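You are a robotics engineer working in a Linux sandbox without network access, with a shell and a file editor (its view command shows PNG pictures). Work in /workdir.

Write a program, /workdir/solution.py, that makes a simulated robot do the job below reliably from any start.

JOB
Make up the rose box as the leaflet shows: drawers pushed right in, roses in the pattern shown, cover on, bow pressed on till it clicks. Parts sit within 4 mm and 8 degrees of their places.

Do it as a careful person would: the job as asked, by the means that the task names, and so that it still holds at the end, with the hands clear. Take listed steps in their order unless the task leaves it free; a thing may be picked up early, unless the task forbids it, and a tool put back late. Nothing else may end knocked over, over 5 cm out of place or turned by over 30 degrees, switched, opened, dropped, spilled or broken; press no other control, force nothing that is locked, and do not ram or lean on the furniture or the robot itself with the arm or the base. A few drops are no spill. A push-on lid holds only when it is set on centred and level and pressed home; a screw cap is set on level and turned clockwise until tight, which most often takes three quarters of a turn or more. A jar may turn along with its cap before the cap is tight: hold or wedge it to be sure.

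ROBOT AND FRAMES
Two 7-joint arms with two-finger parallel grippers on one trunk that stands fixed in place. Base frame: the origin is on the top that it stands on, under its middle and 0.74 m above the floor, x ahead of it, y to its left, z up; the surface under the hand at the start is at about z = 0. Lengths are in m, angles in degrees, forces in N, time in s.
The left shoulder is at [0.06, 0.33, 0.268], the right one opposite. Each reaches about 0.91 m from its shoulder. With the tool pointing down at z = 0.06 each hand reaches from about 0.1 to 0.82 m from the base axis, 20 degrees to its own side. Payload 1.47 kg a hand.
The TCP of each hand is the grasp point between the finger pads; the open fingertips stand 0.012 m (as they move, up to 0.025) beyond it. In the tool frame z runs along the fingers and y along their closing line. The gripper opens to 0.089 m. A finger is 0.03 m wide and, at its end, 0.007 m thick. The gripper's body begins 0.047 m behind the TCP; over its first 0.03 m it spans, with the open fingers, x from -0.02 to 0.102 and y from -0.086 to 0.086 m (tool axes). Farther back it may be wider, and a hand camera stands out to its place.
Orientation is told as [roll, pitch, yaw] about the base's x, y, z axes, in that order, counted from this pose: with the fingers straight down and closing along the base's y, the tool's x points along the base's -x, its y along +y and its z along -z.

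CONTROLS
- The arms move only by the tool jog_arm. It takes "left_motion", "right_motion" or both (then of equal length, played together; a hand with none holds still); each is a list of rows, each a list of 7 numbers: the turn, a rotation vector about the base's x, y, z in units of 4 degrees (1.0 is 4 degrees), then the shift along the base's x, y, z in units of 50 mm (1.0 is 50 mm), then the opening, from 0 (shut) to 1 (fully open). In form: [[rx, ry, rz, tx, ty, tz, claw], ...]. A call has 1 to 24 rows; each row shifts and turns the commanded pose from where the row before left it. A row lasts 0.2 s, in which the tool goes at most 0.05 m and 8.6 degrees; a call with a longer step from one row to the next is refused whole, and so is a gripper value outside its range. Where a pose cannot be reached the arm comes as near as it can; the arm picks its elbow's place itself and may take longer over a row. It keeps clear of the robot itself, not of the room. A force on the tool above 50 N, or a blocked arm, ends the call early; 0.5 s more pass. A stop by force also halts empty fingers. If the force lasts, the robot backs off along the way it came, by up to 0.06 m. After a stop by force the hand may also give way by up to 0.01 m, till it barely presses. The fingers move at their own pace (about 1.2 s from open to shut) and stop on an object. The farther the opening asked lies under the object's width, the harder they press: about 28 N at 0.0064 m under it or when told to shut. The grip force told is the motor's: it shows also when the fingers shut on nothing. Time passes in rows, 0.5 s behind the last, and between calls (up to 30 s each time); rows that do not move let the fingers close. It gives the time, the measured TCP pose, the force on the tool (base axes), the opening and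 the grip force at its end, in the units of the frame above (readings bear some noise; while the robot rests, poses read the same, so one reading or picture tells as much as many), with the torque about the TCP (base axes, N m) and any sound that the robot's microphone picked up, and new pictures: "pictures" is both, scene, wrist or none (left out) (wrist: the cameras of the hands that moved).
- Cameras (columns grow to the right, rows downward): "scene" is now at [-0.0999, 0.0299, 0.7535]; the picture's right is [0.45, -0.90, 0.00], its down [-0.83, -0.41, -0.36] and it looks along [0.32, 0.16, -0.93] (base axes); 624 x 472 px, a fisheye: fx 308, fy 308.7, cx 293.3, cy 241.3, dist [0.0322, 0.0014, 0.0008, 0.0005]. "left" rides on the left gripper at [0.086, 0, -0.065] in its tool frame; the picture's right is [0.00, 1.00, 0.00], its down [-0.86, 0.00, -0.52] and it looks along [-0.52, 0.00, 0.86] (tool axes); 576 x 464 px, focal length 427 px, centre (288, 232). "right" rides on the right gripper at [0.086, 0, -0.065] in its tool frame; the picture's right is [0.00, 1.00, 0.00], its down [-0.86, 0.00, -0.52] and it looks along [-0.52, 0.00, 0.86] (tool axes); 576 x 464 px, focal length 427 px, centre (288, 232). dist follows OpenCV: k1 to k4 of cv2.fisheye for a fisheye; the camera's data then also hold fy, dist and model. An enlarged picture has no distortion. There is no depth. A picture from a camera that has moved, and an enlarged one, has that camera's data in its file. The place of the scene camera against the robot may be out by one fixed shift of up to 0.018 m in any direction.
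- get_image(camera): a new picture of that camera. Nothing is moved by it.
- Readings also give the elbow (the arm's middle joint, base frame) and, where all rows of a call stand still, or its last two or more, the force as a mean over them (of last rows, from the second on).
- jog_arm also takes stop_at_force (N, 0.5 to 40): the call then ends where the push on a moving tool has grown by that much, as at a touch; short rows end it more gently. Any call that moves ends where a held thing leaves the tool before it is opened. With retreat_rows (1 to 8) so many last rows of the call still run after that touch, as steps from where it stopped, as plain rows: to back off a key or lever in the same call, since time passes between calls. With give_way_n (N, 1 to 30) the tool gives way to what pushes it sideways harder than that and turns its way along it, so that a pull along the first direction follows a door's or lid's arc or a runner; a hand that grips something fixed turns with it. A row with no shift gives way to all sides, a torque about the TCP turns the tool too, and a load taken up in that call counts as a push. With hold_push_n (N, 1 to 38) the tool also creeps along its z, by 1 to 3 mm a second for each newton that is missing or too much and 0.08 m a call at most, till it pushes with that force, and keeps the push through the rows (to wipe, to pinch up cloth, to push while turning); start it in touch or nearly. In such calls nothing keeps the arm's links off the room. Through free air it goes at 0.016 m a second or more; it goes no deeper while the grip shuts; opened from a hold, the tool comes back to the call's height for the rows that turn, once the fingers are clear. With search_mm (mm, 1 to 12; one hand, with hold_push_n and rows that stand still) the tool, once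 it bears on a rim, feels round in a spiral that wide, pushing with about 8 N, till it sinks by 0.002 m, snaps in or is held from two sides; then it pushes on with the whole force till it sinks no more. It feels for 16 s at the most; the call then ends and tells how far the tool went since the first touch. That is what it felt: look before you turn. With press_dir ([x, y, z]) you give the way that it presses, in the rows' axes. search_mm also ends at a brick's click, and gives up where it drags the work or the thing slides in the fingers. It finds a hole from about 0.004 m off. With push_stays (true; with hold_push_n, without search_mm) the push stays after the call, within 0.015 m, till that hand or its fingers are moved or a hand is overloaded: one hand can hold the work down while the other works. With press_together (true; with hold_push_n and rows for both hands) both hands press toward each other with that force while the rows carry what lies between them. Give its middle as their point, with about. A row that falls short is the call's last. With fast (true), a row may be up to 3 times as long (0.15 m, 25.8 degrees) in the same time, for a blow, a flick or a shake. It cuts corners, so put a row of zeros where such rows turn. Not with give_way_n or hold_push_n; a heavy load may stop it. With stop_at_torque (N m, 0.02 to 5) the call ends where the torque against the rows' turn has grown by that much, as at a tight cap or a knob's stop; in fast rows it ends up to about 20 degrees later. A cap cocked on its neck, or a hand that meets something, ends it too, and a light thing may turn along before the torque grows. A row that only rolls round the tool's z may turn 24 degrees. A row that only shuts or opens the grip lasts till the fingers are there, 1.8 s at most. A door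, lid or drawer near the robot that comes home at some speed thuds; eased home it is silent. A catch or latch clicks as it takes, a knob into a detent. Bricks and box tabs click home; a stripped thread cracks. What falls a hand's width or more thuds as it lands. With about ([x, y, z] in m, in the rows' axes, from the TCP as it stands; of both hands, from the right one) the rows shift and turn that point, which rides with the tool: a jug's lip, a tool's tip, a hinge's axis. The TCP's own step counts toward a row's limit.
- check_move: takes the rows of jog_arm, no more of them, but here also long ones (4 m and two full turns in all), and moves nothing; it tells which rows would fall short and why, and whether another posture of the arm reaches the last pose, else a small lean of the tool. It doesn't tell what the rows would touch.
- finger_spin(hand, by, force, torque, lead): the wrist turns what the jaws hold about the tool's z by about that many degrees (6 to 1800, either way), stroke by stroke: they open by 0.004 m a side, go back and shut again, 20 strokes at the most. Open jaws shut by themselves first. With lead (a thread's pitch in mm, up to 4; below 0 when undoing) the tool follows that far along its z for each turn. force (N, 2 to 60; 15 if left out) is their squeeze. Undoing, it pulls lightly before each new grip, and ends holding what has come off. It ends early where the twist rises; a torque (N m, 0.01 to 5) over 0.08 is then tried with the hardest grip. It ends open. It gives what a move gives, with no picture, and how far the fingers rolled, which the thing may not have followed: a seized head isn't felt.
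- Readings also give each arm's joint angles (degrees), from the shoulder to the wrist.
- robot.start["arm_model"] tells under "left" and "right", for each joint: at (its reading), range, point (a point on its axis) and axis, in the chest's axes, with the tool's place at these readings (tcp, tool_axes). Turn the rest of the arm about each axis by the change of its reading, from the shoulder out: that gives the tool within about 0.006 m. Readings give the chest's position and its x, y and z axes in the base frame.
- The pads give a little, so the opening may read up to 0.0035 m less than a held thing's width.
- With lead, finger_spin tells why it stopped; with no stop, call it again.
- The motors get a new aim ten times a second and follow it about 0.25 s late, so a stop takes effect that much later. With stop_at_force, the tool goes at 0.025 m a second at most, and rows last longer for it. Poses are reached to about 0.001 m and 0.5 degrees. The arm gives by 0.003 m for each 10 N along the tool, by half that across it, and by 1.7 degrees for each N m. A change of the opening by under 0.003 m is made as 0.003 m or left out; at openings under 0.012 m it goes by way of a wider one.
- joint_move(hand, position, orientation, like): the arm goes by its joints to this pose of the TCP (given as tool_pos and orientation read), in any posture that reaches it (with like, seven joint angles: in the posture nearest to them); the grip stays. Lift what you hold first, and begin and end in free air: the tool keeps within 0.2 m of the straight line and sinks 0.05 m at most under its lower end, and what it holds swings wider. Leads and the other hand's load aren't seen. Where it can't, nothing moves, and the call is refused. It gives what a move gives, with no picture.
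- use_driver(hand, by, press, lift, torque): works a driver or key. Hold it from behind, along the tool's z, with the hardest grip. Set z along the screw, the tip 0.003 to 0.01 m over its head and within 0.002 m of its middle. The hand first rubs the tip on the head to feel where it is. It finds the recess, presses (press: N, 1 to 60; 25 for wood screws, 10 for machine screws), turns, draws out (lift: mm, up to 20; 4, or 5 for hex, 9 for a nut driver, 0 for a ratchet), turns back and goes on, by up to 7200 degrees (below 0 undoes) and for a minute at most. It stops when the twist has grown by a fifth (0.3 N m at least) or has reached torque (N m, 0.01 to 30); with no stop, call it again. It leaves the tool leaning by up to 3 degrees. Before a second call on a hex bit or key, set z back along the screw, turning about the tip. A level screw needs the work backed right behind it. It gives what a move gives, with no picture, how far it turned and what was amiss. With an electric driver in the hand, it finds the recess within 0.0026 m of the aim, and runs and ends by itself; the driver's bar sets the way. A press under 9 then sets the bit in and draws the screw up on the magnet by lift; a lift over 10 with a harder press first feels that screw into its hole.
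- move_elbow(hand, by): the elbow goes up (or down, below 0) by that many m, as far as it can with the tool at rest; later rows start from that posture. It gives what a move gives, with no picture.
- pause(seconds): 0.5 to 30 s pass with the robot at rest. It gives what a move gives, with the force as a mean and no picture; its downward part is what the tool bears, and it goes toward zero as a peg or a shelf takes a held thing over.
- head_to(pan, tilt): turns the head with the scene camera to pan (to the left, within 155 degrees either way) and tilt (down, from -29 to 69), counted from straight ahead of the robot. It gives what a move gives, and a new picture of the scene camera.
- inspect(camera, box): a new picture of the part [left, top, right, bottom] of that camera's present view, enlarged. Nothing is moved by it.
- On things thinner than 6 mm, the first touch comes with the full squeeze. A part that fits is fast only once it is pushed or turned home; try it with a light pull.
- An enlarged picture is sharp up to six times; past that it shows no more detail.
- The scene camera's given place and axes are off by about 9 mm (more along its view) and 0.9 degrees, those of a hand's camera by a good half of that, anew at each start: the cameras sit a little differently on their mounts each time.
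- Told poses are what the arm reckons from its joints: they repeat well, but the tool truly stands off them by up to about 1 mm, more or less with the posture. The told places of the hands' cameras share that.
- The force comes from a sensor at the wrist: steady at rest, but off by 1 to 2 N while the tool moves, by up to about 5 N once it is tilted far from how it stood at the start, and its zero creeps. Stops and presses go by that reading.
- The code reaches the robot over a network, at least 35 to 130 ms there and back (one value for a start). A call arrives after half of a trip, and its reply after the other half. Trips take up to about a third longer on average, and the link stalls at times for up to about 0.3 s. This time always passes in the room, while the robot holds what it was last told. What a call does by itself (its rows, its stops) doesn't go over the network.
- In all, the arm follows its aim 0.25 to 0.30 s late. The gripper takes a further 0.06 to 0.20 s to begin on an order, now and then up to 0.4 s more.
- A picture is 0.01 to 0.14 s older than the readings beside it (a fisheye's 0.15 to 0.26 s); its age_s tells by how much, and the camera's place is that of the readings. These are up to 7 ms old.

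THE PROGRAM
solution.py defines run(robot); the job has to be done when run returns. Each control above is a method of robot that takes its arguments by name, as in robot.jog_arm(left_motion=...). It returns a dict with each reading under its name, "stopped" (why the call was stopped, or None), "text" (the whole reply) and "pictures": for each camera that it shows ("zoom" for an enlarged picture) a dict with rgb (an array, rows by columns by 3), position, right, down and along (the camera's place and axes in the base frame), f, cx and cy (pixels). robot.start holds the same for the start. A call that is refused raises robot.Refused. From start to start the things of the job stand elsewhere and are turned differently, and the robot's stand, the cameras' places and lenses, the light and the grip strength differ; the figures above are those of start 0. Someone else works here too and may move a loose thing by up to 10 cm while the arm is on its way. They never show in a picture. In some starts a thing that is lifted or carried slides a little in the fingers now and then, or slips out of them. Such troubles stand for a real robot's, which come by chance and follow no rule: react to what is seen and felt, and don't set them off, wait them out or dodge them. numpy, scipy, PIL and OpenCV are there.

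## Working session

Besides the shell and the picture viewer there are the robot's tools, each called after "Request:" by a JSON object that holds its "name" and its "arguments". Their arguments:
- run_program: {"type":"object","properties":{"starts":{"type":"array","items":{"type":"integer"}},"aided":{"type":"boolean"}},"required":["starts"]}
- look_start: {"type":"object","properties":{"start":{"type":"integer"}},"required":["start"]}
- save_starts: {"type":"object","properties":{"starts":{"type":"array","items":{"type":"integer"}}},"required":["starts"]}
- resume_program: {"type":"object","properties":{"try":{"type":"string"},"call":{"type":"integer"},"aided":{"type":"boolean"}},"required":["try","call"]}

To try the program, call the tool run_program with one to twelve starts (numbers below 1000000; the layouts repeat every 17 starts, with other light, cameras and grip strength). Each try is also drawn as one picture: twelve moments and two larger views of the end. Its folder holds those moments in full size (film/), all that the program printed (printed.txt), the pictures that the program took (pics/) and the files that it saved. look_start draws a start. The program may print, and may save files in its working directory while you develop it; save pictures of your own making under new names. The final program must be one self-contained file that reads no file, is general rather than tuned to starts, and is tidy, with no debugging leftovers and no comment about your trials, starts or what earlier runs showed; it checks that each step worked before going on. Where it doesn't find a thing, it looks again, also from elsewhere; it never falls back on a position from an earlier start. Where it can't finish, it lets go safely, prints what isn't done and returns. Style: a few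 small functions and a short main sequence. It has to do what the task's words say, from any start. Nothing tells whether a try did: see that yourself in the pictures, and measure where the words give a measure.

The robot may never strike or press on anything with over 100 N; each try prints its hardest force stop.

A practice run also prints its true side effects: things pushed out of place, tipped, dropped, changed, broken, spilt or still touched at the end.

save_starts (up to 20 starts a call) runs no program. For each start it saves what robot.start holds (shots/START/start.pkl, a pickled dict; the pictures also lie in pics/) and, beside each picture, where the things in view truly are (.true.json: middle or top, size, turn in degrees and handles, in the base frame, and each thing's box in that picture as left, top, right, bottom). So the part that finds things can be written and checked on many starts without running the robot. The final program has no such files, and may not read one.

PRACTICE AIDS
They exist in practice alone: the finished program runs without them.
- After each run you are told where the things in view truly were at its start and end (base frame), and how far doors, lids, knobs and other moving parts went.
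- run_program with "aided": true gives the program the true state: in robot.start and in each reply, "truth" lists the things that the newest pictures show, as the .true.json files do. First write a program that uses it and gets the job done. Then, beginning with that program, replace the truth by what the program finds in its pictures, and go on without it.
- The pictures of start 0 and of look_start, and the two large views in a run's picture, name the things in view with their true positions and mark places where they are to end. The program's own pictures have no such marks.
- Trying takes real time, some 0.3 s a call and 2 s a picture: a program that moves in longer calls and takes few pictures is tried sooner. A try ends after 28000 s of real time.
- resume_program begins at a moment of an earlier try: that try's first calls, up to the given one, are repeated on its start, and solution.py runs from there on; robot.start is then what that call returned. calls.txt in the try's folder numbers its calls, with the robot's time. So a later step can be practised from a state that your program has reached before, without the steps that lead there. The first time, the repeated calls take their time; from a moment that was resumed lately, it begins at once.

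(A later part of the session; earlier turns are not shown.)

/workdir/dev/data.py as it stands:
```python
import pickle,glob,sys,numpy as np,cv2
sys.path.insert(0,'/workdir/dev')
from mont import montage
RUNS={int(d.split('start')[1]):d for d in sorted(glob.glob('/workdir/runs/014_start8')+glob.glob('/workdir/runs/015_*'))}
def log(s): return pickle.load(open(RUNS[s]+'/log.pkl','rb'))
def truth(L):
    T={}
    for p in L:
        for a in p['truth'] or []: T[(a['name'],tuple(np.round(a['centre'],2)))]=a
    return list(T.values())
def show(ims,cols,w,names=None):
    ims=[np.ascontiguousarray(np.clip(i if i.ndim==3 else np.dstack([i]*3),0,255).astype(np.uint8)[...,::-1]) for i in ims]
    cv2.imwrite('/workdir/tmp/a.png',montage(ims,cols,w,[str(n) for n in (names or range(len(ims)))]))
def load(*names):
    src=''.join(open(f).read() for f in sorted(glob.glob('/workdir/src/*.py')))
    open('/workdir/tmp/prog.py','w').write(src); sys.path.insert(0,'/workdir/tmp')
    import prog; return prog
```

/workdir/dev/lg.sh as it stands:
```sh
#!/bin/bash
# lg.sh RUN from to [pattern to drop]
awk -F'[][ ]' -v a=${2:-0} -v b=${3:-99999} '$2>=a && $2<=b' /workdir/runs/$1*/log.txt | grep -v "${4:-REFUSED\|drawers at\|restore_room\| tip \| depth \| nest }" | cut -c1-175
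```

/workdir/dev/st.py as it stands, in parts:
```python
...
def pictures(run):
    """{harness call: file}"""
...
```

```bash
cd /workdir; cat src/50_fitting.py src/30_survey.py
```

```text
# ---------------------------------------------------------------- fitting the parts

LANE, LET_GO = 0.107, 0.041  # how far out of its seat a drawer is set down, and let go


def seat_moves(arm, held, seat):
    """Moves that show the box to the hand's camera and then bring the held part to its seat."""
    box, moves = arm.table.box, []
    part, out = box.seat(seat), -box.axes[:, 1]
    for pos, axes in tool_poses(held, part):
        upright = tool_axes(heading(-axes[:, 0]))
        if part.kind == "drawer":
            sighting = aimed(upright, box.place([SEATS[seat][1][0], 0, FOAM_Z]), 0.3, 20)
            way = [pos + LANE * out + 0.08 * UP, pos + LANE * out, pos + LET_GO * out]
        elif part.is_rose:
            sighting, way = aimed(upright, box.place(HOLES[seat]), 0.21, 18), [pos + 0.04 * UP, pos]
        elif part.kind == "cover":
            sighting, way = aimed(axes, box.place([0, 0, FOAM_Z]), 0.3, 20), [pos + 0.07 * UP, pos]
        else:
            sighting, way = aimed(upright, part.pos + 0.02 * UP, 0.2, 14), [pos + 0.04 * UP, pos]
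        if lean(axes) < (58 if arm.held else 47):  # a plan leaves some slack
            moves.append(Move(arm, [sighting] + [(place, axes) for place in way], 0,
                              0.042 if part.is_rose else GRIPS[part.kind].wide, held))
    return moves


def look_at_box(table, arms, yaws=range(0, 360, 30)):
    return track_box(table, look(look_moves(arms, table.box.place([0, 0, FOAM_Z]), 0.25, yaws=yaws)))[0]


def check_box(arm, view):
    """The box as it is known, unless a picture that is half hidden by a large part clearly shows it elsewhere."""
    box = arm.table.box
    model = Thing("veiled box", box.pos, box.axes) if arm.held.kind == "cover" else box
    here, seen = refine([view], model, 0.006), refine([view], model, 0.12)
    _say('check_box', round(norm(seen.place(HOLES) - box.place(HOLES)).mean(), 4), round(seen.score, 2), round(here.score, 2))
    if seen.score > here.score + 0.08:
        arm.table.update(box, replace(box, pos=seen.pos, axes=seen.axes))
        raise Trouble("the box is not where it was")
    return box


def note_drawer(table, arms, seat, knob):
    """Looks at the box, and notes by how much a drawer whose knob ends at a point stands out of its seat."""
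    box = look_at_box(table, arms)
    across, along, _ = box.seat(seat).local(knob) + [0, DRAWER_HALF[1] + KNOB, 0]
    _say('drawer out', round(-along, 4), round(across, 4))
    box.ajar[seat] = -along
    if abs(across) > 0.015 or -along > 0.09:
        box.filled.remove(seat)
        del box.ajar[seat]
        raise Trouble("a drawer has missed its slot")


def set_level(arm, pos, axes):
    """Stands the held drawer on the table; if it has tipped in the fingers, it is let down and gripped anew."""
    arm.feel(pos - 0.009 * UP, axes)
    if not -0.007 < arm.pos[2] - pos[2] < 0.02:
        raise Trouble("the drawer does not come down on the table")
    if arm.pos[2] > pos[2] + 0.002:
        _say('regrip', round(arm.pos[2] - pos[2], 4))
        held = arm.held
        arm.release(0.064)
        arm.go(pos, axes)
        arm.held = held
        arm.set_gap(GRIPS["drawer"].tight)


def fit_drawer(arm, seat, axes):
    """Slides the held drawer half way into its slot."""
    box = check_box(arm, arm.view())
    home, axes = tool_pose(arm.held, box.seat(seat))
    out = -box.axes[:, 1]
    arm.go(home + LANE * out + 0.08 * UP, axes)
    set_level(arm, at_height(home + LANE * out, home[2] - SLOT_Z), axes)
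    home = at_height(home, arm.pos[2] + SLOT_Z + 0.001)
    arm.go(home + LANE * out, axes)
    if arm.feel(home + LET_GO * out, axes, force=8):
        arm.feel(home + LANE * out, axes, force=8)
        raise Trouble("the drawer jams")
    box.filled.add(seat)
    box.ajar[seat] = LET_GO
    drawer = arm.release(0.067)
    arm.go(arm.pos + 0.11 * UP, step=0.015)
    arm.set_gap(FULL_GAP)
    note_drawer(arm.table, [arm], seat, drawer.place([0, -DRAWER_HALF[1] - KNOB, 0]))


def push_moves(arms, box, seat):
    """Moves that bring shut fingers down behind the knob of a drawer and push it home."""
    out = -box.axes[:, 1]
    end = at_height(box.seat(seat).place([0, -DRAWER_HALF[1] - KNOB - FINGER_HALF, 0]), 0.012)
    start = end + (box.ajar[seat] + 0.012) * out
    for arm, side, nod in product(arms, (90, -90), (0, 12, -12, 24, -24)):
        axes = tool_axes(box.yaw + side, nod)
        poses = [(tip - 0.022 * axes[:, 2], axes) for tip in (start + 0.12 * UP, start, end)]
        yield Move(arm, poses, 0.05 * abs(nod), 0)


def push_drawer(table, arms, seat):
    """Pushes a drawer by its knob until the box slides along with it."""
    for attempt in range(3):
        move = begin(push_moves(arms, table.box, seat))
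        if not move:
            raise Trouble("there is no way to push a drawer in")
        arm, out, (above, axes), (start, _), (end, _) = move.arm, -table.box.axes[:, 1], *move.poses
        arm.set_gap(0)
        arm.go(start + 0.075 * UP, axes)
        if arm.feel(start, axes):
            raise Trouble("something stands behind a drawer")
        arm.feel(end - 0.006 * out, axes, force=10, step=0.004)
        knob = arm.pos + 0.022 * axes[:, 2] - FINGER_HALF * out
        arm.go(arm.pos + 0.015 * out, step=0.01)
        arm.go(at_height(arm.pos, above[2]))
        arm.set_gap(FULL_GAP)
        note_drawer(table, [arm], seat, knob)
        if table.box.ajar[seat] < 0.0025 + 0.0005 * attempt:
            del table.box.ajar[seat]
            return
    raise Trouble("a drawer does not go right in")


def aim_rose(arm, tip, axes):
    """Notes where the held rose's stem ends, and gives the tool's axes, near these, that stand it upright."""
    stem = unit(arm.held.pos - tip)
    arm.held = replace(arm.held, pos=tip + HEAD_TO_TIP * stem, axes=turning(arm.held.axes[:, 2], stem) @ arm.held.axes)
    spin = Rotation.from_matrix(turning(axes @ stem, UP)).as_rotvec()
    return Rotation.from_rotvec(spin * ramp(np.degrees(norm(spin)), 3, 8)).as_matrix() @ axes


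def stick_in(arm, hole, tip, axes):
    """Feels the tip of the held rose's stem into a hole, and gives how deep it went.

    Where the stem meets the foam instead, the height tells how to aim better.
    """
    for offset in ((0, 0), (0, 0), (-3, 0), (3, 0), (0, 3), (0, -3)):
        axes = aim_rose(arm, tip, axes)
        above = hole - axes @ (tip + np.r_[offset, 0] / 1000)
        arm.go(above + 0.012 * UP, axes)
        below = above - (STEM + 0.006) * UP
        arm.feel(below, axes, expected=0.01)
        if 0.006 < above[2] - arm.pos[2] < STEM - 0.004:  # the stem rubs in its hole
            arm.feel(below, axes, force=6, expected=0.01)
        depth = above[2] - arm.pos[2]
        _say('depth', round(depth, 4), arm.readings[arm.side + '_ft_force'])
        if depth > 0.015:
            return depth
        ray = tip - CAMERA_PLACE
        tip = tip + ray * np.clip(depth - 0.001, -0.005, 0.005) / (axes @ ray)[2]
        arm.go(arm.pos + (0.01 + max(depth, 0)) * UP)
    raise Trouble("a rose does not find its hole")


def stands_in(view, goal):
    """Whether a picture shows a rose upright in its seat."""
    rose = search([view], rose_poses(goal.kind, goal.pos, FOAM_Z, 30), 0.02, 0.0015)[0]
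    _say('planted', round(1000 * norm(rose.pos - goal.pos), 1), round(rose.score, 2), rose.tilt)
    return rose.tilt < 1 and rose.score > 0.3 and norm(rose.pos - goal.pos) < 0.007


def plant_rose(arm, seat, axes):
    """Sticks the held rose into its hole, and looks whether it stands there."""
    known, sighting, view = arm.table.box, (arm.pos, arm.axes), arm.view()
    box, holes = track_box(arm.table, view)
    if norm(box.pos - known.pos) > 0.015:
        raise Trouble("the box has been moved")
    hole = at_height(holes.get(seat, box.place(HOLES[seat])), FOAM_Z)
    seen = find_stem_tip(view, arm.load)
    tip = (seen - arm.pos) @ arm.axes if seen is not None else arm.held.place([0, 0, -HEAD_TO_TIP])
    _say('tip', (tip * 1000).round(1), (arm.held.place([0, 0, -HEAD_TO_TIP]) * 1000).round(1), seen is not None, seat in holes, len(holes), _held(arm))
    if stick_in(arm, hole, tip, axes) > STEM + 0.0045:  # its head has not come down on the foam
        arm.go(*sighting)
        unload(arm)
        raise Trouble("a rose sits askew in the fingers")
    box.filled.add(seat)
    arm.release(0.042)
    arm.go(arm.pos + 0.04 * UP, step=0.01)
    arm.go(*sighting)
    if not stands_in(arm.view(), box.seat(seat)):
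        box.filled.remove(seat)
        raise Trouble("a rose does not stand in its hole")


def nest_cover(arm, goal, corner):
    """Lowers one corner of the held cover beside the foam, draws it against the foam, and lets the rest down."""
    signs = np.r_[corner, 0]
    point = signs * np.r_[FOAM_HALF, 0]

    def pose(out, height, tilt):
        axes = goal.axes @ turn("XY", -3.2 * tilt * signs[1], 2.5 * tilt * signs[0])
        place = goal.place(point + out * signs) + height * UP - axes @ point
        return tool_pose(arm.held, replace(goal, pos=place, axes=axes))

    for step in ((0.003, 0.014, 1), (0.003, 0.002, 1), (-0.004, 0.002, 1), (-0.003, 0.003, 0), (-0.003, -0.005, 0)):
        arm.feel(*pose(*step), force=5, step=0.004)
        _say('nest', step, (arm.pos - pose(*step)[0]).round(4))
    return goal.moved(-0.003 * goal.axes @ signs)


def put_cover(arm, seat, axes):
    """Puts the held cover on, and feels with the open fingers whether its top is as low as it should be."""
    view, grip = arm.view(), GRIPS["cover"]
    box = check_box(arm, view)
    guesses = [arm.load.turned(angle).moved(-sag * UP)
               for angle, sag in product(np.arange(-10, 10.1, 0.5), (-0.0015, 0, 0.0015, 0.003, 0.0045, 0.006))]
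    seen = search([View(arm.camera, view.picture)], guesses, 0.001, 0.0012)[0]
    _say('cover in hand', _err(seen), _err(arm.load), _held(arm))
    if seen.score > 0.06:
        arm.held = seen.seen_from(arm.pos, arm.axes)
    goal = max((box.seat(seat), box.seat(seat).turned(180)), key=lambda goal: goal.axes[:, 0] @ arm.load.axes[:, 0])
    arm.go(*tool_pose(arm.held, goal.moved(0.06 * UP)))
    for corner in ((1, 1), (-1, -1), (1, -1)):
        goal = nest_cover(arm, goal, corner)
        cover = arm.release(grip.wide)
        arm.feel(arm.pos - 0.016 * UP, force=5)
        top = arm.lowest()
        _say('cover top', round(top, 4))
        if top < goal.pos[2] + COVER_Z + 0.003:
            arm.table.update(box, box.moved(goal.pos - box.seat(seat).pos)).filled.add(seat)
            return arm.go(arm.pos + 0.09 * UP, step=0.015)
        arm.go(arm.pos + 0.004 * UP)
        arm.set_gap(grip.tight)
        arm.held = replace(cover, pos=at_height(cover.pos, top - COVER_Z)).seen_from(arm.pos, arm.axes)
        arm.feel(arm.pos + 0.015 * UP, force=10)
    raise Trouble("the cover does not go down")


def press_home(arm, **options):
    """Presses down harder and harder until something has clicked."""
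    for force in (20, 30, 38):
        if not arm.clicked:
            arm.jog(rows=8, hold_push_n=force, press_dir=[0, 0, -1], **options)
            _say('press', force, arm.pos, arm.readings[arm.side + '_ft_force'])


def put_bow(arm, seat, axes):
    """Feels the held bow onto the cover's peg and presses it till it clicks, with the shut fingers if need be."""
    box, view = arm.table.box, arm.view()
    peg = refine([view], Thing("peg", box.seat(COVER).pos), 0.02)
    seen = peg if peg.score > 0.5 else refine([view], box.seat(COVER), 0.02)
    shift = seen.pos - box.seat(COVER).pos
    _say('peg', shift.round(4), peg.score, _held(arm))
    if seen.score < 0.1 or norm(shift) > 0.01:
        raise Trouble("the box is not where it was")
    pos = box.seat(seat).pos + shift / 2 - axes @ arm.held.pos
    arm.go(pos + 0.03 * UP, axes)
    arm.clicked = False
    arm.feel(pos - 0.004 * UP, axes)
    _say('bow', (arm.pos - pos).round(4), arm.readings[arm.side + '_ft_force'])
    press_home(arm, search_mm=6)
    _say('bow', (arm.pos - pos).round(4), arm.readings[arm.side + '_ft_force'])
    if not arm.clicked and arm.pos[2] > pos[2] + 0.01:
        raise Trouble("the bow does not find its peg")
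    bow = arm.release(GRIPS["bow"].wide)
    arm.go(arm.pos + 0.04 * UP, step=0.015)
    if not arm.clicked:
        arm.set_gap(0)
        arm.go(at_height(bow.pos, arm.pos[2]), tool_axes(heading(-axes[:, 0])))
        arm.feel(arm.pos - 0.04 * UP)
        press_home(arm)
    if not arm.clicked:
        raise Trouble("the bow does not click")
    box.filled.add(seat)
    arm.go(arm.pos + 0.05 * UP, step=0.015)


FITTERS = {"drawer": fit_drawer, "cover": put_cover, "bow": put_bow, **dict.fromkeys(COLOURS, plant_rose)}


# ---------------------------------------------------------------- looking over the table

class Bench:
    """The robot with its two arms and its scene camera, and what it knows of the table."""

    def __init__(self, robot):
        self.robot, self.table, self.camera = robot, Table(), Camera()
        readings = dict(robot.start)
        self.arms = [Arm(side, robot, readings, self.table) for side in ("right", "left")]
        self.arms[0].other, self.arms[1].other = self.arms[::-1]
        self.calibrated = False

    free_arms = property(lambda self: [arm for arm in self.arms if not arm.held])
    filled = property(lambda self: self.table.box.filled if self.table.box else set())

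    def rest(self):
        for arm in sorted(self.arms, key=lambda arm: arm.pos[2]):
            arm.choose_home()
            arm.rest()

    def scene(self):
        """The table from above, joined from three enlarged pictures of the scene camera."""
        picture = self.robot.head_to(pan=10, tilt=58)["pictures"]["scene"]
        view, tiles = View(Camera(), picture), []
        for y in (-0.28, 0.14, 0.58):
            ray = unit([0.36, y, 0] - view.eye) @ view.axes
            middle = view.centre + view.focal * np.arccos(ray[2]) * unit(ray[:2])
            box = np.r_[(middle - 145).clip(0), np.minimum(middle + 145, np.subtract(picture["rgb"].shape[1::-1], 1))]
            tiles.append(self.robot.inspect(camera="scene", box=box.astype(int).tolist())["pictures"]["zoom"])
        view = View(self.camera, flatten(tiles))
        hide_robot(view, self.arms)
        return view


def side_looks(arms, box, side):
    """Moves that show the box's top and its front (side 1) or its back (side -1)."""
    yaws = box.yaw + 90 * side + np.array([0, 15, -15, 30, -30])
    return look_moves(arms, box.place([0, -0.03 * side, 0.05]), 0.27, (52, 45), yaws)


def learn_box(bench):
    """Calibrates both hands' cameras on the holes of the box, and finds on which side its slots are."""
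    table, evidence = bench.table, 0.0
    for arm in bench.arms:
        sightings = []
        for side in (0, 1, -1, 2):
            box = table.box
            if side in (1, -1):
                view = look(side_looks([arm], box, side))
            elif len(sightings) < 3:
                yaws = heading(arm.axes[:, 0]) + np.arange(-120, 121, 30) if side else range(0, 360, 30)
                view = look(look_moves([arm], box.place([0, 0, FOAM_Z]), 0.25, (59, 50) if side else (88, 72), yaws))
            else:
                break
            box = view and refine([view], box, 0.12)
            holes = find_holes(view, box) if box else {}
            if len(holes) >= 6:
                sightings.append((view, list(holes), view.pixels(np.array(list(holes.values())))))
                box = table.update(table.box, calibrate(arm.camera, sightings, box))
            if box and box.score > 0.25:
                evidence += slot_evidence(view, box) - slot_evidence(view, box.turned(180))
    if evidence == 0:
        raise Trouble("the box and its slots are not to be seen")
    table.update(table.box, table.box.turned(0 if evidence > 0 else 180))
    bench.calibrated = True


def locate_leaflet(table, scene):
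    leaflet = refine([scene], find(scene, Thing("leaflet", MIDDLE), 0.6, [0])[0], 0.04)
    table.things = [thing for thing in table.things if thing.kind != "leaflet"] + [refine([scene], leaflet)]


def locate_box(bench, scene):
    """Finds the box, and moves the scene camera's view to where the hands' cameras see it."""
    table = bench.table
    box = replace(table.box or Thing("box", MIDDLE), pos=MIDDLE)
    table.things = [refine([scene], find(scene, box, 0.6, range(-90, 90, 3))[0])]
    rough = table.box
    locate_leaflet(table, scene)
    if not bench.calibrated:
        table.find_walls(scene, 0.075)
        table.map_clutter([scene], keep=False)
        bench.rest()
        learn_box(bench)
    else:
        box, holes = track_box(table, look(look_moves(bench.arms, rough.place([0, 0, FOAM_Z]), 0.28)))
        box.filled.difference_update(holes)
    scene.camera.mount[3:6] += (table.box.pos - rough.pos) @ scene.told_axes
    locate_leaflet(table, scene)


def track_box(table, view, least=0.15):
    """Follows the box in a hand's picture; gives it, with the holes that show empty."""
    box = view and refine([view], table.box, 0.12)
    if not box or box.score < least:
        raise Trouble("the box is not where it was")
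    holes = find_holes(view, box)
    return table.update(table.box, fit_to_holes(box, holes) if holes else box), holes


def sweep(bench, views, most):
    """Adds hands' pictures of those parts of the table that none of the views shows."""
    table = bench.table
    grid = table.grid + 0.03 * UP
    unseen = (clearance(np.insert(grid, 3, 0.015, -1), table.solids()) > 0) & (abs(grid[..., 0] - 0.28) < 0.3)
    unseen &= np.min([norm(grid[..., :2] - shoulder[:2]) for shoulder in SHOULDER.values()], axis=0) < 0.7
    unseen &= norm(grid - table.box.pos) < 0.62
    for view in views:
        unseen &= view.sample("seen", grid) < 0.5
    for _ in range(most):
        patches = ndimage.binary_opening(unseen, np.ones((7, 7)))
        if not patches.any():
            return
        spot = grid[patches][ndimage.gaussian_filter(patches * 1.0, 14)[patches].argmax()]
        view = look(move for distance in (0.38, 0.3) for move in look_moves(bench.arms, spot, distance, (80, 65)))
        unseen &= norm(grid - spot) > 0.06
        if view:
            views.append(view)
            unseen &= ndimage.minimum_filter(view.sample("seen", grid), 5) < 0.5


def guesses_in(view, kind, table):
    """Where things of a kind may be in a view of the table."""
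    middle = at_height(view.onto(view.eye + view.axes[:, 2], 0), 0) if view.picture["along"][2] > -1 else MIDDLE
    reach = 0.62 if middle is MIDDLE else 0.3
    if kind in COLOURS:
        return search([view], rose_poses(kind, middle, 0, 30), reach, 0.003, 7)
    if kind == "cover":
        pegs = search([view], [Thing("peg", middle)], reach, 0.002, 3)
        return [find(view, Thing(kind, at_height(peg.pos, 0)), 0.012, range(-90, 90, 2))[0] for peg in pegs]
    yaws = {"drawer": range(-180, 180, 10), "rack": range(-90, 90, 4), "bow": [0]}[kind]
    on_top = find(view, table.box.seat(BOW), 0.08, yaws) if kind == "bow" and COVER in table.box.filled else []
    return on_top + find(view, Thing(kind, middle), reach, yaws, 3)


def sight(table, views, thing):
    """A thing as some close views show it, or None if it isn't there."""
    if thing.is_rose:
        seen = refine_rose(views, thing, table.floor)
    elif thing.kind == "cover":
        peg = refine(views, Thing("peg", thing.pos))  # unless a lamp's glare hides it
        seen = refine(views, thing) if peg.score < 0.6 else refine(views, replace(thing, pos=peg.pos), 0.003)
    else:
        seen = refine(views, thing)
    return seen if seen.score > LEAST_SCORE[thing.kind] else None


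def examine(bench, views, guess):
    """Checks a guess in hands' pictures from close by, taken now if need be; gives it back if none can be had."""
    middle = guess.pos if guess.is_rose else guess.pos + 0.03 * UP
    radius, distance = {"cover": (0.07, 0.3), "rack": (0.07, 0.32)}.get(guess.kind, (0.035, 0.25))
    close = [view for view in views if norm(view.eye - middle) < distance + 0.09 and view.shows(middle, radius)
             and unit(view.eye - middle)[2] > 0.78]
    for needed in range(1, 3 if guess.is_rose and bench.table.floor(middle) != RACK_Z else 2):
        if len(close) < needed:
            yaws = heading(close[0].eye - middle) + np.arange(-90, 91, 30) if close else range(0, 360, 30)
            view = look(look_moves(bench.arms, middle, distance, (62, 72) if close else (88, 72, 59, 45), yaws))
            close += [view] * bool(view)
            views += [view] * bool(view)
        if not close:
            return guess
        close.sort(key=lambda view: norm(view.eye - middle))
        sure = needed > 1 and guess.score > 0.7  # something may stand in the way of the second picture
        guess = sight(bench.table, close[:needed], guess) or (guess if sure else None)
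        if not guess:
            return None
    return guess


def gather(bench, views, kind, count, earlier, last_try):
    """Puts up to so many things of a kind on the table's list, trying the likeliest places first.

    A new guess that can't be looked at from close by counts only at the last try, when there is no better one.
    """
    def add(thing):
        if thing and thing.score >= LEAST_SCORE[thing.kind] and len(table.all(kind)) < count and is_new(table, thing):
            table.things.append(thing)

    table, tried, unchecked = bench.table, [], []
    guesses = [guess for view in views for guess in guesses_in(view, kind, table)]
    earlier = [replace(thing, score=LEAST_SCORE[kind]) for thing in earlier if thing.kind == kind]
    for guess in sorted(guesses + earlier, key=lambda guess: -guess.score):
        if len(table.all(kind)) >= count or len(tried) >= count + 3 or guess.score < 0.7 * LEAST_SCORE[kind]:
            break
        if is_new(table, guess) and all(norm(guess.pos - place) > 0.03 for place in tried):
            thing = examine(bench, views, guess)
            if thing is guess and guess not in earlier:
                unchecked.append(guess)
            else:
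                tried.append(guess.pos)
                add(thing)
    for guess in unchecked * last_try:
        add(guess)


def is_new(table, thing):
    """Whether a thing could be at its place, given what is already known to be on the table."""
    kinds = COLOURS if thing.is_rose else [thing.kind]
    known = [other for other in table.things + table.box.contents() if other.kind in kinds]
    if any(norm((other.pos - thing.pos)[:2]) < 0.03 for other in known):
        return False
    leaflet = table.all("leaflet")[0].local(thing.pos)
    behind = leaflet[0] > 0.025 and abs(leaflet[1]) < 0.2
    stray = thing.kind == "rack" and norm(thing.pos - table.box.pos) > 0.55
    return not (behind or stray) and clearance(np.r_[thing.pos, 0], STAND + table.walls) > 0 and thing.pos[0] > -0.05


def wanted(bench):
    """How many things of each kind should be loose on the table."""
    counts = Counter(["rack"] + [SEATS[number][0] for number in bench.table.box.open_seats(range(len(SEATS)))])
    counts.subtract(arm.held.kind for arm in bench.arms if arm.held)
    return {kind: counts[kind] for kind in ("rack", "cover", "drawer", "bow", "purple", "red", "white")}


def survey(bench):
    """Finds everything anew: first from above, then with the hands' cameras."""
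    table, earlier, first = bench.table, bench.table.things, not bench.table.known.any()
    bench.rest()
    scene = bench.scene()
    locate_box(bench, scene)
    views, more = [scene], []
    sweep(bench, views, 4 * first)
    for thorough in (False, True):
        for kind, count in wanted(bench).items():
            if thorough and len(table.all(kind)) < count and not more:
                more = views[1:]
                sweep(bench, more, 10)
                views = [scene] + more
            if len(table.all(kind)) < count:
                table.map_clutter([scene], keep=False)
                gather(bench, views, kind, count, earlier, thorough)
    align(scene, [thing for thing in table.things if thing.kind != "leaflet"])
    locate_leaflet(table, scene)
    if first:
        table.find_walls(scene, 0.04)
    table.map_clutter(views)
```

```bash
cd /workdir; cat src/16_things.py; cd dev; bash lg.sh 041_start57 232 300 | cut -c1-220
```

```text
# ---------------------------------------------------------------- things

def disc(x, y, *rings):
    """Points on level circles, each given as (radius, z)."""
    circle = turn("Z", np.arange(0, 360, 15))[:, :, 0]
    return np.concatenate([radius * circle + [x, y, z] for radius, z in rings])


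def slab(x, y, half, *heights):
    return np.array([[x + sx * half[0], y + sy * half[1], z] for sx in (-1, 1) for sy in (-1, 1) for z in heights])


def frame(channel, half, width, z):
    """The four sides of a level rim."""
    return [(channel, slab(*sign * way * (half - width), np.where(way, width, half), z))
            for way in np.eye(2) for sign in (-1, 1)]


def rose_shape(colour):
    return [("green", disc(0, 0, (0.002, -HEAD_TO_TIP), (0.0033, -0.044), (0.0033, -0.019))),
            ("green", disc(0, 0, (0.005, -0.02), (0.012, -0.016), (0.0152, -0.011))),
            (colour, disc(0, 0, (0.0155, -0.011), (0.0198, -0.001), (0.0195, 0.008), (0.012, HEAD_TO_TOP)))]


COLOURS = ("red", "white", "purple")
NAMES = {"drawer": "drawer", "cover": "cover", "bow": "bow", **{colour: colour + " rose" for colour in COLOURS}}
SHEET = turn("Y", 30.5) @ np.array([[0, 0, 1], [0, 1, 0], [1, 0, 0]])  # from (up the leaflet, to its left, 0)

# What each kind looks like: convex parts in its own axes, each with the channel that shows it.
SHAPES = {
    "box": [("foam", slab(0, 0, FOAM_HALF, RIM_Z, FOAM_Z))],
    "veiled box": [("dim", np.r_[slab(0, 0, FOAM_HALF, FOAM_Z), slab(0, 0, (0.09, 0.065), 0.1)])],
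    "drawer": [("pink", disc(0, -0.0222, (0.018, 0.025))), ("lilac", disc(0, 0.0222, (0.018, 0.025))),
               *frame("cream", DRAWER_HALF, 0.0012, DRAWER_Z)],
    "cover": frame("copper", BOX_HALF - 0.0011, 0.0016, COVER_Z),
    "peg": [("peg", disc(0, 0, (0.0062, PEG_Z - 0.003), (0.0062, PEG_Z - 0.001)))],
    "bow": [("yellow", disc(0, 0, (BOW_RADIUS, 0.001), (BOW_RADIUS - 0.002, 0.01)))],
    "rack": [("brown", slab(0, 0, RACK_HALF, 0, RACK_Z))],
    "leaflet": [("ink", part @ SHEET.T) for part in (
        slab(0.0425, -0.101, (0.0315, 0.041), 0), disc(0.048, 0.098, (0.036, 0)), disc(0.126, 0.147, (0.03, 0)),
        disc(0.125, 0.048, (0.028, 0)), slab(0.116, -0.052, (0.026, 0.049), 0))],
    **{colour: rose_shape(colour) for colour in COLOURS},
}

# What room each kind takes: blocks in its own axes, each as (middle, half sizes, radius).
BODIES = {
    "box": [((0, 0, 0), (*BOX_HALF, FOAM_Z), 0)],
    "drawer": [((0, 0, 0), (*DRAWER_HALF, DRAWER_Z), 0), ((0, -0.056, 0.015), (0, 0, 0), 0.007)],
    "cover": [((0, 0, 0), (*BOX_HALF, COVER_Z), 0), ((0, 0, 0.06), (0, 0, 0.007), 0.007)],
    "bow": [((0, 0, 0), (0.022, 0.022, 0), 0.013), ((0, 0, 0), (0, 0, 0.018), 0.012)],
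    "rack": [((0, 0, 0), (*RACK_HALF, RACK_Z), 0)],
    "lane": [((0, 0, 0), (0.04, 0.064, DRAWER_Z), 0)],
    **dict.fromkeys(COLOURS, [((0, 0, 0), (0, 0, 0), HEAD_RADIUS), ((0, 0, -0.03), (0, 0, 0.012), 0.0035)]),
}

# How well a match must score in a close picture to count as the thing.
LEAST_SCORE = {"rack": 0.32, "cover": 0.2, "drawer": 0.32, "bow": 0.45, "red": 0.5, "purple": 0.5, "white": 0.42}


@dataclass(eq=False)
class Thing:
    """Something on the table. Its place is the middle of its foot, or of its head for a rose."""
    kind: str
    pos: np.ndarray
    axes: np.ndarray = field(default_factory=lambda: np.eye(3))
    score: float = 0.0
    filled: set = field(default_factory=set)  # of the box: the seats that have their parts
    ajar: dict = field(default_factory=dict)  # of the box: by how much drawers still stand out of their seats

    yaw = property(lambda self: heading(self.axes[:, 0]))
    tilt = property(lambda self: np.degrees(np.arccos(self.axes[2, 2].clip(-1, 1))))
    is_rose = property(lambda self: self.kind in COLOURS)

    def place(self, points):
        return self.pos + np.asarray(points) @ self.axes.T

    def local(self, points):
        return (points - self.pos) @ self.axes

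    def turned(self, angle):
        return replace(self, axes=turn("Z", angle) @ self.axes)

    def moved(self, shift):
        return replace(self, pos=self.pos + shift)

    def carried(self, pos, axes):
        """The thing, given in the axes of a pose, in the base frame."""
        return replace(self, pos=pos + axes @ self.pos, axes=axes @ self.axes)

    def seen_from(self, pos, axes):
        """The thing in the axes of a pose."""
        return self.carried(-pos @ axes, axes.T)

    def seat(self, number):
        """The part that belongs in one of the box's seats, as it sits there."""
        return Thing(SEATS[number][0], self.place(SEATS[number][1]), self.axes)

    def contents(self):
        return [self.seat(number) for number in self.filled]

    def open_seats(self, seats):
        return [number for number in seats if number not in self.filled]

    def parts(self):
        if COVER in self.filled:
            return Thing("veiled box", self.pos, self.axes).parts() + self.seat(COVER).parts()
        heads = [(None, part.parts()[-1][1]) for part in self.contents() if part.is_rose]
        planted = self.is_rose and self.tilt < 1 and self.pos[2] > 0.05  # its stem is in a hole
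        return [(channel, self.place(points)) for channel, points in SHAPES[self.kind][int(planted):]] + heads

    def channels(self):
        return {channel for channel, _ in self.parts() if channel}

    def solids(self):
        if self.kind == "leaflet":
            return [Block(self.place(SHEET @ [0.148, 0, 0]), (0.152, 0.21, 0.003), self.axes @ SHEET)]
        berth = 0.007 if self.is_rose and self.pos[2] < 0.05 else 0  # a loose rose topples or rolls at a touch
        own = [Block(self.place(middle), half, self.axes, radius + berth) for middle, half, radius in BODIES[self.kind]]
        return own + [solid for part in self.contents() for solid in part.solids()[:1 if part.is_rose else 2]]

    def balls(self):
        """The thing itself as balls, kept off the level it stands on."""
        if self.is_rose:
            return placed(np.array([[0, 0, 0, HEAD_RADIUS - 0.003], [0, 0, -0.035, 0.003]]), self.pos, self.axes)
        (_, half, radius), *others = BODIES[self.kind]
        plan = lattice(np.add(half[:2], radius) - 0.008, 0.025)
        levels = [np.c_[plan + z * UP, np.full(len(plan), 0.008)] for z in np.arange(0.016, max(half[2], 0.02), 0.027)]
        return placed(np.vstack(levels + [[*middle, radius] for middle, _, radius in others if middle[2]]),
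                      self.pos, self.axes)


# ---------------------------------------------------------------- finding things in pictures

def edges(image):
    """Positive just inside the bright parts of an image, negative just outside."""
    return -cv2.Laplacian(cv2.GaussianBlur(image, (0, 0), 1.5), cv2.CV_32F)


def draw(view, thing, z, count, step):
    """How a thing would look on a level grid round it, for each of its channels."""
    images = {channel: np.zeros((2 * (2 * count + 1),) * 2, np.uint8) for channel in thing.channels()}
    toward = view.eye - thing.pos
    for channel, points in sorted(thing.parts(), key=lambda part: (part[0] is None, part[1].mean(0) @ toward)):
        cells = 2 * ((view.onto(points, z) - thing.pos)[:, 1::-1] / step + count) + 0.5
        hull = cv2.convexHull(np.round(16 * cells).astype(np.int32))
        for name, image in images.items():
            cv2.fillConvexPoly(image, hull, 255 * (name == channel), cv2.LINE_8, 4)
    return {name: cv2.resize(image / np.float32(255), None, fx=0.5, fy=0.5, interpolation=cv2.INTER_AREA)
            for name, image in images.items()}


def search(views, guesses, reach, step, count=1):
    """Slides the guesses for a thing over the views by up to reach, and gives the best matches.

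    The guesses share their x and y. A match scores 1 if all its outline is there.
    """
    first = guesses[0]
    points = np.concatenate([points for guess in guesses for _, points in guess.parts()])
    z, span = points[:, 2].mean(), int(reach / step) + 1
    size = int(max(abs(view.onto(points, z) - first.pos)[:, :2].max() for view in views) / step) + 6
    grid = square(at_height(first.pos, z), span + size, step)
    seen = [cv2.erode(view.sample("seen", grid), np.ones((5, 5))) for view in views]
    maps = [{name: edges(view.sample(name, grid)) * mask for name in first.channels()}
            for view, mask in zip(views, seen)]
    scores, weights = np.zeros((len(guesses), 2 * span + 1, 2 * span + 1), np.float32), np.zeros(len(guesses))
    for (i, guess), (view, shown) in product(enumerate(guesses), zip(views, maps)):
        for name, image in draw(view, guess, z, size, step).items():
            scores[i] += cv2.matchTemplate(shown[name], image, cv2.TM_CCORR)
            weights[i] += (edges(image) * image).sum()
    shifts = square(np.zeros(3), span, step)
    odds = np.array([0.85 if 100 < guess.tilt < 170 or guess.tilt > 10 and guess.pos[2] > 0.04 else 1
                     for guess in guesses])  # a rose seldom rests on its rim, or lies on top of something
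    scores *= (odds / np.sqrt(weights * weights.mean()))[:, None, None].astype(np.float32)
    best, matches = scores.max(0), []
    for _ in range(count):
        row, column = np.array(np.unravel_index(best[1:-1, 1:-1].argmax(), (2 * span - 1,) * 2)) + 1
        i = scores[:, row, column].argmax()
        between = [np.clip((high - low) / max(2 * (2 * middle - low - high), 1e-6), -0.5, 0.5) for low, middle, high in
                   (scores[i, row - 1:row + 2, column], scores[i, row, column - 1:column + 2])]
        matches.append(replace(guesses[i].moved(shifts[row, column] + step * np.r_[between, 0]),
                               score=float(scores[i, row, column] * np.sqrt(weights.mean() / weights[i]))))
        best[norm(shifts - shifts[row, column]) < 0.03] = -1
    return matches


def find(view, thing, reach, yaws, count=1):
    """The best matches for a thing, at any of the yaws and anywhere within reach."""
    return search([view], [thing.turned(yaw) for yaw in yaws], reach, 0.003, count)


def refine(views, thing, reach=0.025):
    """A thing's place and yaw, from a guess that is within a few degrees."""
    spread = np.arange(-6, 7) * {"bow": 0, "peg": 0, "drawer": 3}.get(thing.kind, 1)
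    rough = search(views, [thing.turned(angle) for angle in np.unique(spread)], reach, 0.002)[0]
    fine = search(views, [rough.turned(angle) for angle in np.unique(spread / 5)], 0.004, 0.0008)[0]
    return replace(fine, score=rough.score)


def rose_poses(colour, place, floor, step=20):
    """A rose that stands at a place, with its stem in the floor if that is raised, and tipped ones."""
    tipped = [(tilt, way) for tilt in (80, 135) for way in range(0, 360, step)] + [(180, 0)]
    return [Thing(colour, at_height(place, max(floor - STEM, 0) + HEAD_TO_TIP))] + [
        Thing(colour, at_height(place, floor + 0.019), turn("ZY", way, tilt)) for tilt, way in tipped]


def refine_rose(views, rose, floor):
    """A rose's colour, place and tilt, from a guess at its place; floor(place) is the height under it."""
    rose = search(views, rose_poses(rose.kind, rose.pos, floor(rose.pos)), 0.028, 0.002)[0]
    red, purple, green = (np.mean([view.sample(name, square(rose.pos, 8, 0.002)) for view in views])
                          for name in ("red", "purple", "green"))
    colour = "white" if max(red, purple) < 0.15 * (1 - green) else "red" if red > purple else "purple"
    rough = search(views, rose_poses(colour, rose.pos, floor(rose.pos)), 0.015, 0.002)[0]
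    nods = [0] if rough.tilt < 1 else [0, 11] if rough.tilt < 100 else range(-24, 25, 12)
    turns = [0] if rough.tilt < 1 else np.arange(-3, 4) * (4 if rough.tilt < 170 else 26)
    guesses = [replace(rough, axes=turn("Z", angle) @ rough.axes @ turn("Y", nod))
               for angle, nod in product(turns, nods)]
    return replace(search(views, guesses, 0.005, 0.0013)[0], score=rough.score)


def find_holes(view, box):
    """The holes of the foam that show empty, as {number: place}."""
    found = {}
    for number, hole in enumerate(box.place(HOLES)):
        grid = square(hole - 0.0015 * UP, 44, 0.0005)
        light = view.sample("light", grid)
        foam = view.sample("foam", grid) * view.sample("seen", grid) > 0.5
        if foam.mean() < 0.25:
            continue
        labels, count = ndimage.label(light < 0.55 * np.median(light[foam]))
        for blob in (labels == label for label in range(1, count + 1)):
            if not 130 < blob.sum() < 480:
                continue
            middle = grid[blob].mean(0)
            away = norm(grid - middle)
            ring = (away > 0.0065) & (away < 0.008)
            if norm(middle - hole) < 0.014 and away[blob].max() < 0.0068 and foam[ring].mean() > 0.7:
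                found[number] = middle
    return found


def fit_to_holes(box, holes):
    """The box moved onto its holes as found; they set its yaw too where they lie far enough apart."""
    model, found = box.place(HOLES[list(holes)]), np.array(list(holes.values()))
    a, b = (points[:, 0] - points[:, 0].mean() + 1j * (points[:, 1] - points[:, 1].mean()) for points in (model, found))
    box = box.turned(np.angle((b * a.conj()).sum(), deg=True) if abs(a).max() > 0.04 else 0)
    return box.moved(at_height((found - box.place(HOLES[list(holes)])).mean(0), 0))


def fit_mount(camera, misses, extras=0):
    """Sets a camera's mount, and gives some extra unknowns, so that misses(extras) in pixels are least."""
    def errors(x):
        camera.mount = x[:7]
        return np.r_[np.ravel(misses(x[7:])), 0.4 * x[:7] / np.repeat([0.01, 0.005, 0.006], [3, 3, 1])]

    x = optimize.least_squares(errors, np.r_[camera.mount, np.zeros(extras)], loss="soft_l1", x_scale=0.01).x
    camera.mount = x[:7]
    return x[7:]


def calibrate(camera, sightings, box):
    """Makes a hand camera's sightings (view, hole numbers, pixels) of the box agree; gives the box."""
    def posed(x):
        return box.moved(at_height(x, 0)).turned(np.degrees(x[2]))

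    def misses(x):
        holes = posed(x).place(HOLES - 0.0015 * UP)
        return np.concatenate([view.pixels(holes[numbers]) - pixels for view, numbers, pixels in sightings])

    return posed(fit_mount(camera, misses, 3))


def align(view, things):
    """Makes the scene camera show things at the places where the hands' cameras have found them."""
    pairs = [(thing, search([view], [thing], 0.035, 0.002)[0]) for thing in things]
    pairs = [(thing.pos, view.pixels(match.pos)) for thing, match in pairs if match.score > 0.3]
    fit_mount(view.camera, lambda _: [view.pixels(place) - pixel for place, pixel in pairs])


def slot_evidence(view, box):
    """Above 0 if the box's front shows dark slots, below 0 if it shows a plain wall, else 0."""
    def light(x, half):
        along = np.linspace(x - half, x + half, 9)
        patch = box.place([[[u, -BOX_HALF[1], z] for u in along] for z in (0.026, 0.03, 0.033)])
        return np.median(view.sample("light", patch)) if view.sample("seen", patch).mean() > 0.7 else np.nan

    if unit(view.eye - box.place([0, -BOX_HALF[1], 0.03])) @ -box.axes[:, 1] < 0.24:
        return 0.0
    return float(np.nan_to_num(0.82 - np.mean([light(x, 0.022) for x in SLOTS_X]) / light(0, 0.014)).clip(-0.3, 0.3))


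def find_stem_tip(view, rose):
    """The end of a held rose's stem, a stem's length from the head and near where it should be; None if unseen."""
    ahead = rose.place([0, 0, -0.034])
    ray = unit(ahead - view.eye)
    along = unit(np.cross(np.cross(ray, -rose.axes[:, 2]), ray))
    cells = square(np.zeros(3), 70, 0.0004)
    grid = ahead + cells[..., :1] * along + cells[..., 1:2] * np.cross(ray, along)
    green = cv2.morphologyEx(np.uint8(view.sample("green", grid) > 0.4), cv2.MORPH_OPEN, np.ones((4, 4)))
    labels, count = ndimage.label(green)
    sizes = np.bincount(labels[:, 45:96].ravel(), minlength=count + 1)[1:]
    if not count or sizes.max() < 60:
        return None
    stem = grid[labels == sizes.argmax() + 1]
    lengths = stem @ along
    ray = unit(stem[lengths > lengths.max() - 0.003].mean(0) - view.eye)
    points = view.eye + np.arange(0.08, 0.2, 0.0002)[:, None] * ray
    misses = ((norm(points - rose.pos) - HEAD_TO_TIP + 0.0005) / 0.0015) ** 2
    return points[(misses + (norm(points - rose.place([0, 0, -HEAD_TO_TIP])) / 0.005) ** 2).argmin()]
[255 454s] planted 3.4 0.58 80.0
[255 454s] TROUBLE a rose does not stand in its hole | plant_rose:1858 < fit:2119 < fetch:2143
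[281 507s] surveyed walls [0.71, 0.48, 2.0] missing {} real 467s
[281 507s] restore [0. 0. 0.] [0.013 0.013 0.   ]
[294 532s] == fetch [0 1 2 3] real 494 cpu 46
[294 532s] plan red(0.313,0.016,0.093 y-112 t80 s0.64)<-13.6,-15.5 t80> left 0 2.3 150
[297 542s] TROUBLE a red rose is not where it was | hover:1544 < take:1549 < fetch:2143
```

```bash
cd /workdir/dev; cat lg.sh; grep -n "" ../runs/041_start57/log.txt | sed -n '1,400p' | awk -F'[][ ]' '{print}' | cut -c1-200 | sed -n '45,125p'; cat ps.py | head -30
```

```text
#!/bin/bash
# lg.sh RUN from to [pattern to drop]
awk -F'[][ ]' -v a=${2:-0} -v b=${3:-99999} '$2>=a && $2<=b' /workdir/runs/$1*/log.txt | grep -v "${4:-REFUSED\|drawers at\|restore_room\| tip \| depth \| nest }" | cut -c1-175
45:[281 507s] restore [0. 0. 0.] [0.013 0.013 0.   ]
46:[294 532s] == fetch [0 1 2 3] real 494 cpu 46
47:[294 532s] drawers at [0.1, 0.5]
48:[294 532s] plan red(0.313,0.016,0.093 y-112 t80 s0.64)<-13.6,-15.5 t80> left 0 2.3 150
49:[297 542s] TROUBLE a red rose is not where it was | hover:1544 < take:1549 < fetch:2143
50:[327 602s] surveyed walls [0.71, 0.48, 2.0] missing {} real 548s
51:[327 602s] == restore_room real 548 cpu 55
52:[327 602s] drawers at [0.1, 0.5]
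53:[327 602s] restore [0. 0. 0.] [-0.038  0.     0.   ]
54:[360 662s] == fetch [0 1 2 3] real 601 cpu 60
55:[360 662s] drawers at [-0.9, -0.3]
56:[360 662s] plan red(0.326,0.031,0.093 y-112 t80 s0.66)<-0.3,-0.7 t80> left 0 3.2 150
57:[363 673s] TROUBLE a red rose is not where it was | hover:1544 < take:1549 < fetch:2143
58:[389 734s] surveyed walls [0.71, 0.48, 2.0] missing {} real 658s
59:[389 734s] == restore_room real 658 cpu 69
60:[389 734s] drawers at [-0.9, -0.3]
61:[389 734s] restore [0. 0. 0.] [-0.013 -0.025  0.   ]
62:[412 776s] == fetch [0 1 2 3] real 695 cpu 74
63:[412 776s] drawers at [0.0, -0.3]
64:[412 776s] plan red(0.300,0.033,0.093 y-108 t80 s0.63)<-27.4,1.8 t80> left 0 2.2 150
65:[415 783s] TROUBLE a red rose is not where it was | hover:1544 < take:1549 < fetch:2143
66:[442 835s] surveyed walls [0.71, 0.48, 2.0] missing {} real 740s
67:[442 835s] == restore_room real 740 cpu 83
68:[442 835s] drawers at [0.0, -0.3]
69:[442 835s] restore [0. 0. 0.] [-0.013  0.013  0.   ]
70:[455 864s] == fetch [0 1 2 3] real 764 cpu 87
71:[455 864s] drawers at [-1.0, -0.3]
72:[455 864s] plan red(0.288,0.003,0.093 y0 s0.85)<-28.2,3.8 t29> left 0 0.9 180
73:[458 869s] TROUBLE a red rose is not where it was | hover:1544 < take:1549 < fetch:2143
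74:[485 923s] surveyed walls [0.71, 0.48, 2.0] missing {} real 807s
75:[485 923s] == restore_room real 807 cpu 95
76:[485 923s] drawers at [-1.0, -0.3]
77:[485 923s] restore [0. 0. 0.] [-0.013 -0.025  0.   ]
78:[496 949s] == fetch [0 1 2 3] real 830 cpu 101
79:[496 949s] drawers at [-0.9, -0.3]
80:[496 949s] plan red(0.278,0.019,0.093 y-108 t80 s0.67)<0.3,0.5 t72> left 0 2.7 150
81:[499 957s] TROUBLE a red rose is not where it was | hover:1544 < take:1549 < fetch:2143
82:[526 1005s] surveyed walls [0.71, 0.48, 2.0] missing {} real 871s
83:[526 1005s] == restore_room real 871 cpu 109
84:[526 1005s] drawers at [-0.9, -0.3]
85:[526 1005s] restore [0. 0. 0.] [-0.013  0.013  0.   ]
86:[540 1035s] == fetch [0 1 2 3] real 897 cpu 114
87:[540 1035s] drawers at [-1.0, -0.3]
88:[540 1035s] plan red(0.269,-0.006,0.093 y0 s0.85)<6.5,-30.2 t72> right 0 0.7 180
89:[542 1037s] TROUBLE a red rose is not where it was | hover:1544 < take:1549 < fetch:2143
90:[568 1086s] surveyed walls [0.71, 0.48, 2.0] missing {} real 937s
91:[568 1086s] == restore_room real 937 cpu 121
92:[568 1086s] drawers at [-1.0, -0.3]
93:[568 1086s] restore [0. 0. 0.] [-0.013  0.013  0.   ]
94:[581 1118s] == fetch [0 1 2 3] real 965 cpu 127
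95:[581 1118s] drawers at [-1.0, -0.3]
96:[581 1118s] plan red(0.257,0.008,0.093 y0 s0.78)<8.4,-31.4 t72> left 0 1.0 180
97:[584 1122s] TROUBLE a red rose is not where it was | hover:1544 < take:1549 < fetch:2143
98:[611 1175s] surveyed walls [0.71, 0.48, 2.0] missing {} real 1010s
99:[611 1175s] == restore_room real 1010 cpu 134
100:[611 1175s] drawers at [-1.0, -0.3]
101:[611 1175s] restore [0. 0. 0.] [-0.013 -0.025  0.   ]
102:[634 1222s] == fetch [0 1 2 3] real 1054 cpu 142
103:[634 1222s] drawers at [-0.9, -0.3]
104:[634 1222s] plan red(0.245,0.025,0.093 y-104 t80 s0.68)<2.5,8.0 t72> left 0 3.1 150
105:[637 1230s] TROUBLE a red rose is not where it was | hover:1544 < take:1549 < fetch:2143
106:[668 1291s] surveyed walls [0.71, 0.48, 2.0] missing {} real 1105s
107:[668 1291s] == restore_room real 1105 cpu 150
108:[668 1291s] drawers at [-0.9, -0.3]
109:[668 1291s] restore [0. 0. 0.] [-0.013 -0.025  0.   ]
110:[679 1319s] == fetch [0 1 2 3] real 1134 cpu 159
111:[679 1319s] drawers at [-1.0, -0.3]
112:[679 1319s] plan red(0.233,-0.004,0.093 y-108 t80 s0.67)<0.3,0.5 t72> left 0 3.9 150
113:[682 1328s] TROUBLE a red rose is not where it was | hover:1544 < take:1549 < fetch:2143
114:[709 1377s] surveyed walls [0.71, 0.48, 2.0] missing {} real 1179s
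115:[709 1377s] == restore_room real 1179 cpu 168
116:[709 1377s] drawers at [-1.0, -0.3]
117:[709 1377s] restore [0. 0. 0.] [0.013 0.013 0.   ]
118:[720 1402s] == fetch [0 1 2 3] real 1201 cpu 173
119:[720 1402s] drawers at [0.1, -1.3]
120:[720 1402s] plan red(0.220,-0.034,0.093 y0 s0.84)<-16.4,-22.1 t72> right 0 1.0 180
121:[724 1409s] TROUBLE a red rose is not where it was | hover:1544 < take:1549 < fetch:2143
122:[727 1416s] END real 1209s cpu 174s
"""ps.py RUN cols width n..."""
from st import *
ps=pictures(sys.argv[1]); ks=[max(k for k in ps if k<=int(n)) for n in sys.argv[4:]]
show([pic(ps[k])['rgb'] for k in ks],int(sys.argv[2]),int(sys.argv[3]),ks)
```

```bash
cd /workdir/dev; sed -n '28,44p' ../runs/041_start57/log.txt | cut -c1-220; python3 -c "
from st import *
ps=pictures('041_start57'); print([k for k in ps if 225<k<365])"
```

```text
[196 348s] TROUBLE the left elbow would come too near to a wall | jog:878 < feel:911 < take:1555 < fetch:2143
[225 412s] surveyed walls [0.71, 0.48, 2.0] missing {} real 388s
[225 412s] == restore_room real 388 cpu 29
[225 412s] drawers at [0.1, 0.4]
[225 412s] == fetch [0 1 2 3] real 390 cpu 31
[225 412s] drawers at [0.1, 0.4]
[225 412s] plan red(0.307,0.385,0.019 y-92 t80 s0.69)<-0.2,-0.2 t80> left 0 3.7 160
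[229 421s] hover red(0.308,0.386,0.019 y-92 t80 s0.71)<0.3,0.1 t80> [-0.     -0.0005  0.    ] 0.83
[237 433s] tip [-9.9  2.1 62.9] [14.3 -0.  63.2] True True 6 true [ 4.   6.7 32.6] t29 dyaw -77.4
[240 437s] depth 0.006 [0.0, 0.0, 0.5]
[244 442s] depth 0.0037 [-0.1, -0.1, 0.1]
[251 450s] depth 0.0222 [-0.1, -0.2, 0.0]
[255 454s] planted 3.4 0.58 80.0
[255 454s] TROUBLE a rose does not stand in its hole | plant_rose:1858 < fit:2119 < fetch:2143
[281 507s] surveyed walls [0.71, 0.48, 2.0] missing {} real 467s
[281 507s] == restore_room real 467 cpu 41
[281 507s] drawers at [0.1, 0.4]
[227, 229, 237, 255, 259, 260, 261, 262, 264, 266, 268, 270, 273, 275, 277, 279, 281, 283, 294, 297, 301, 302, 303, 304, 306, 308, 310, 312, 315, 317, 319, 322, 324, 327, 329, 340, 351, 363]
```

```bash
cd /workdir/dev; python3 ps.py 041_start57 3 520 229 237 255 264 297 363
```

```text
(no output)
```

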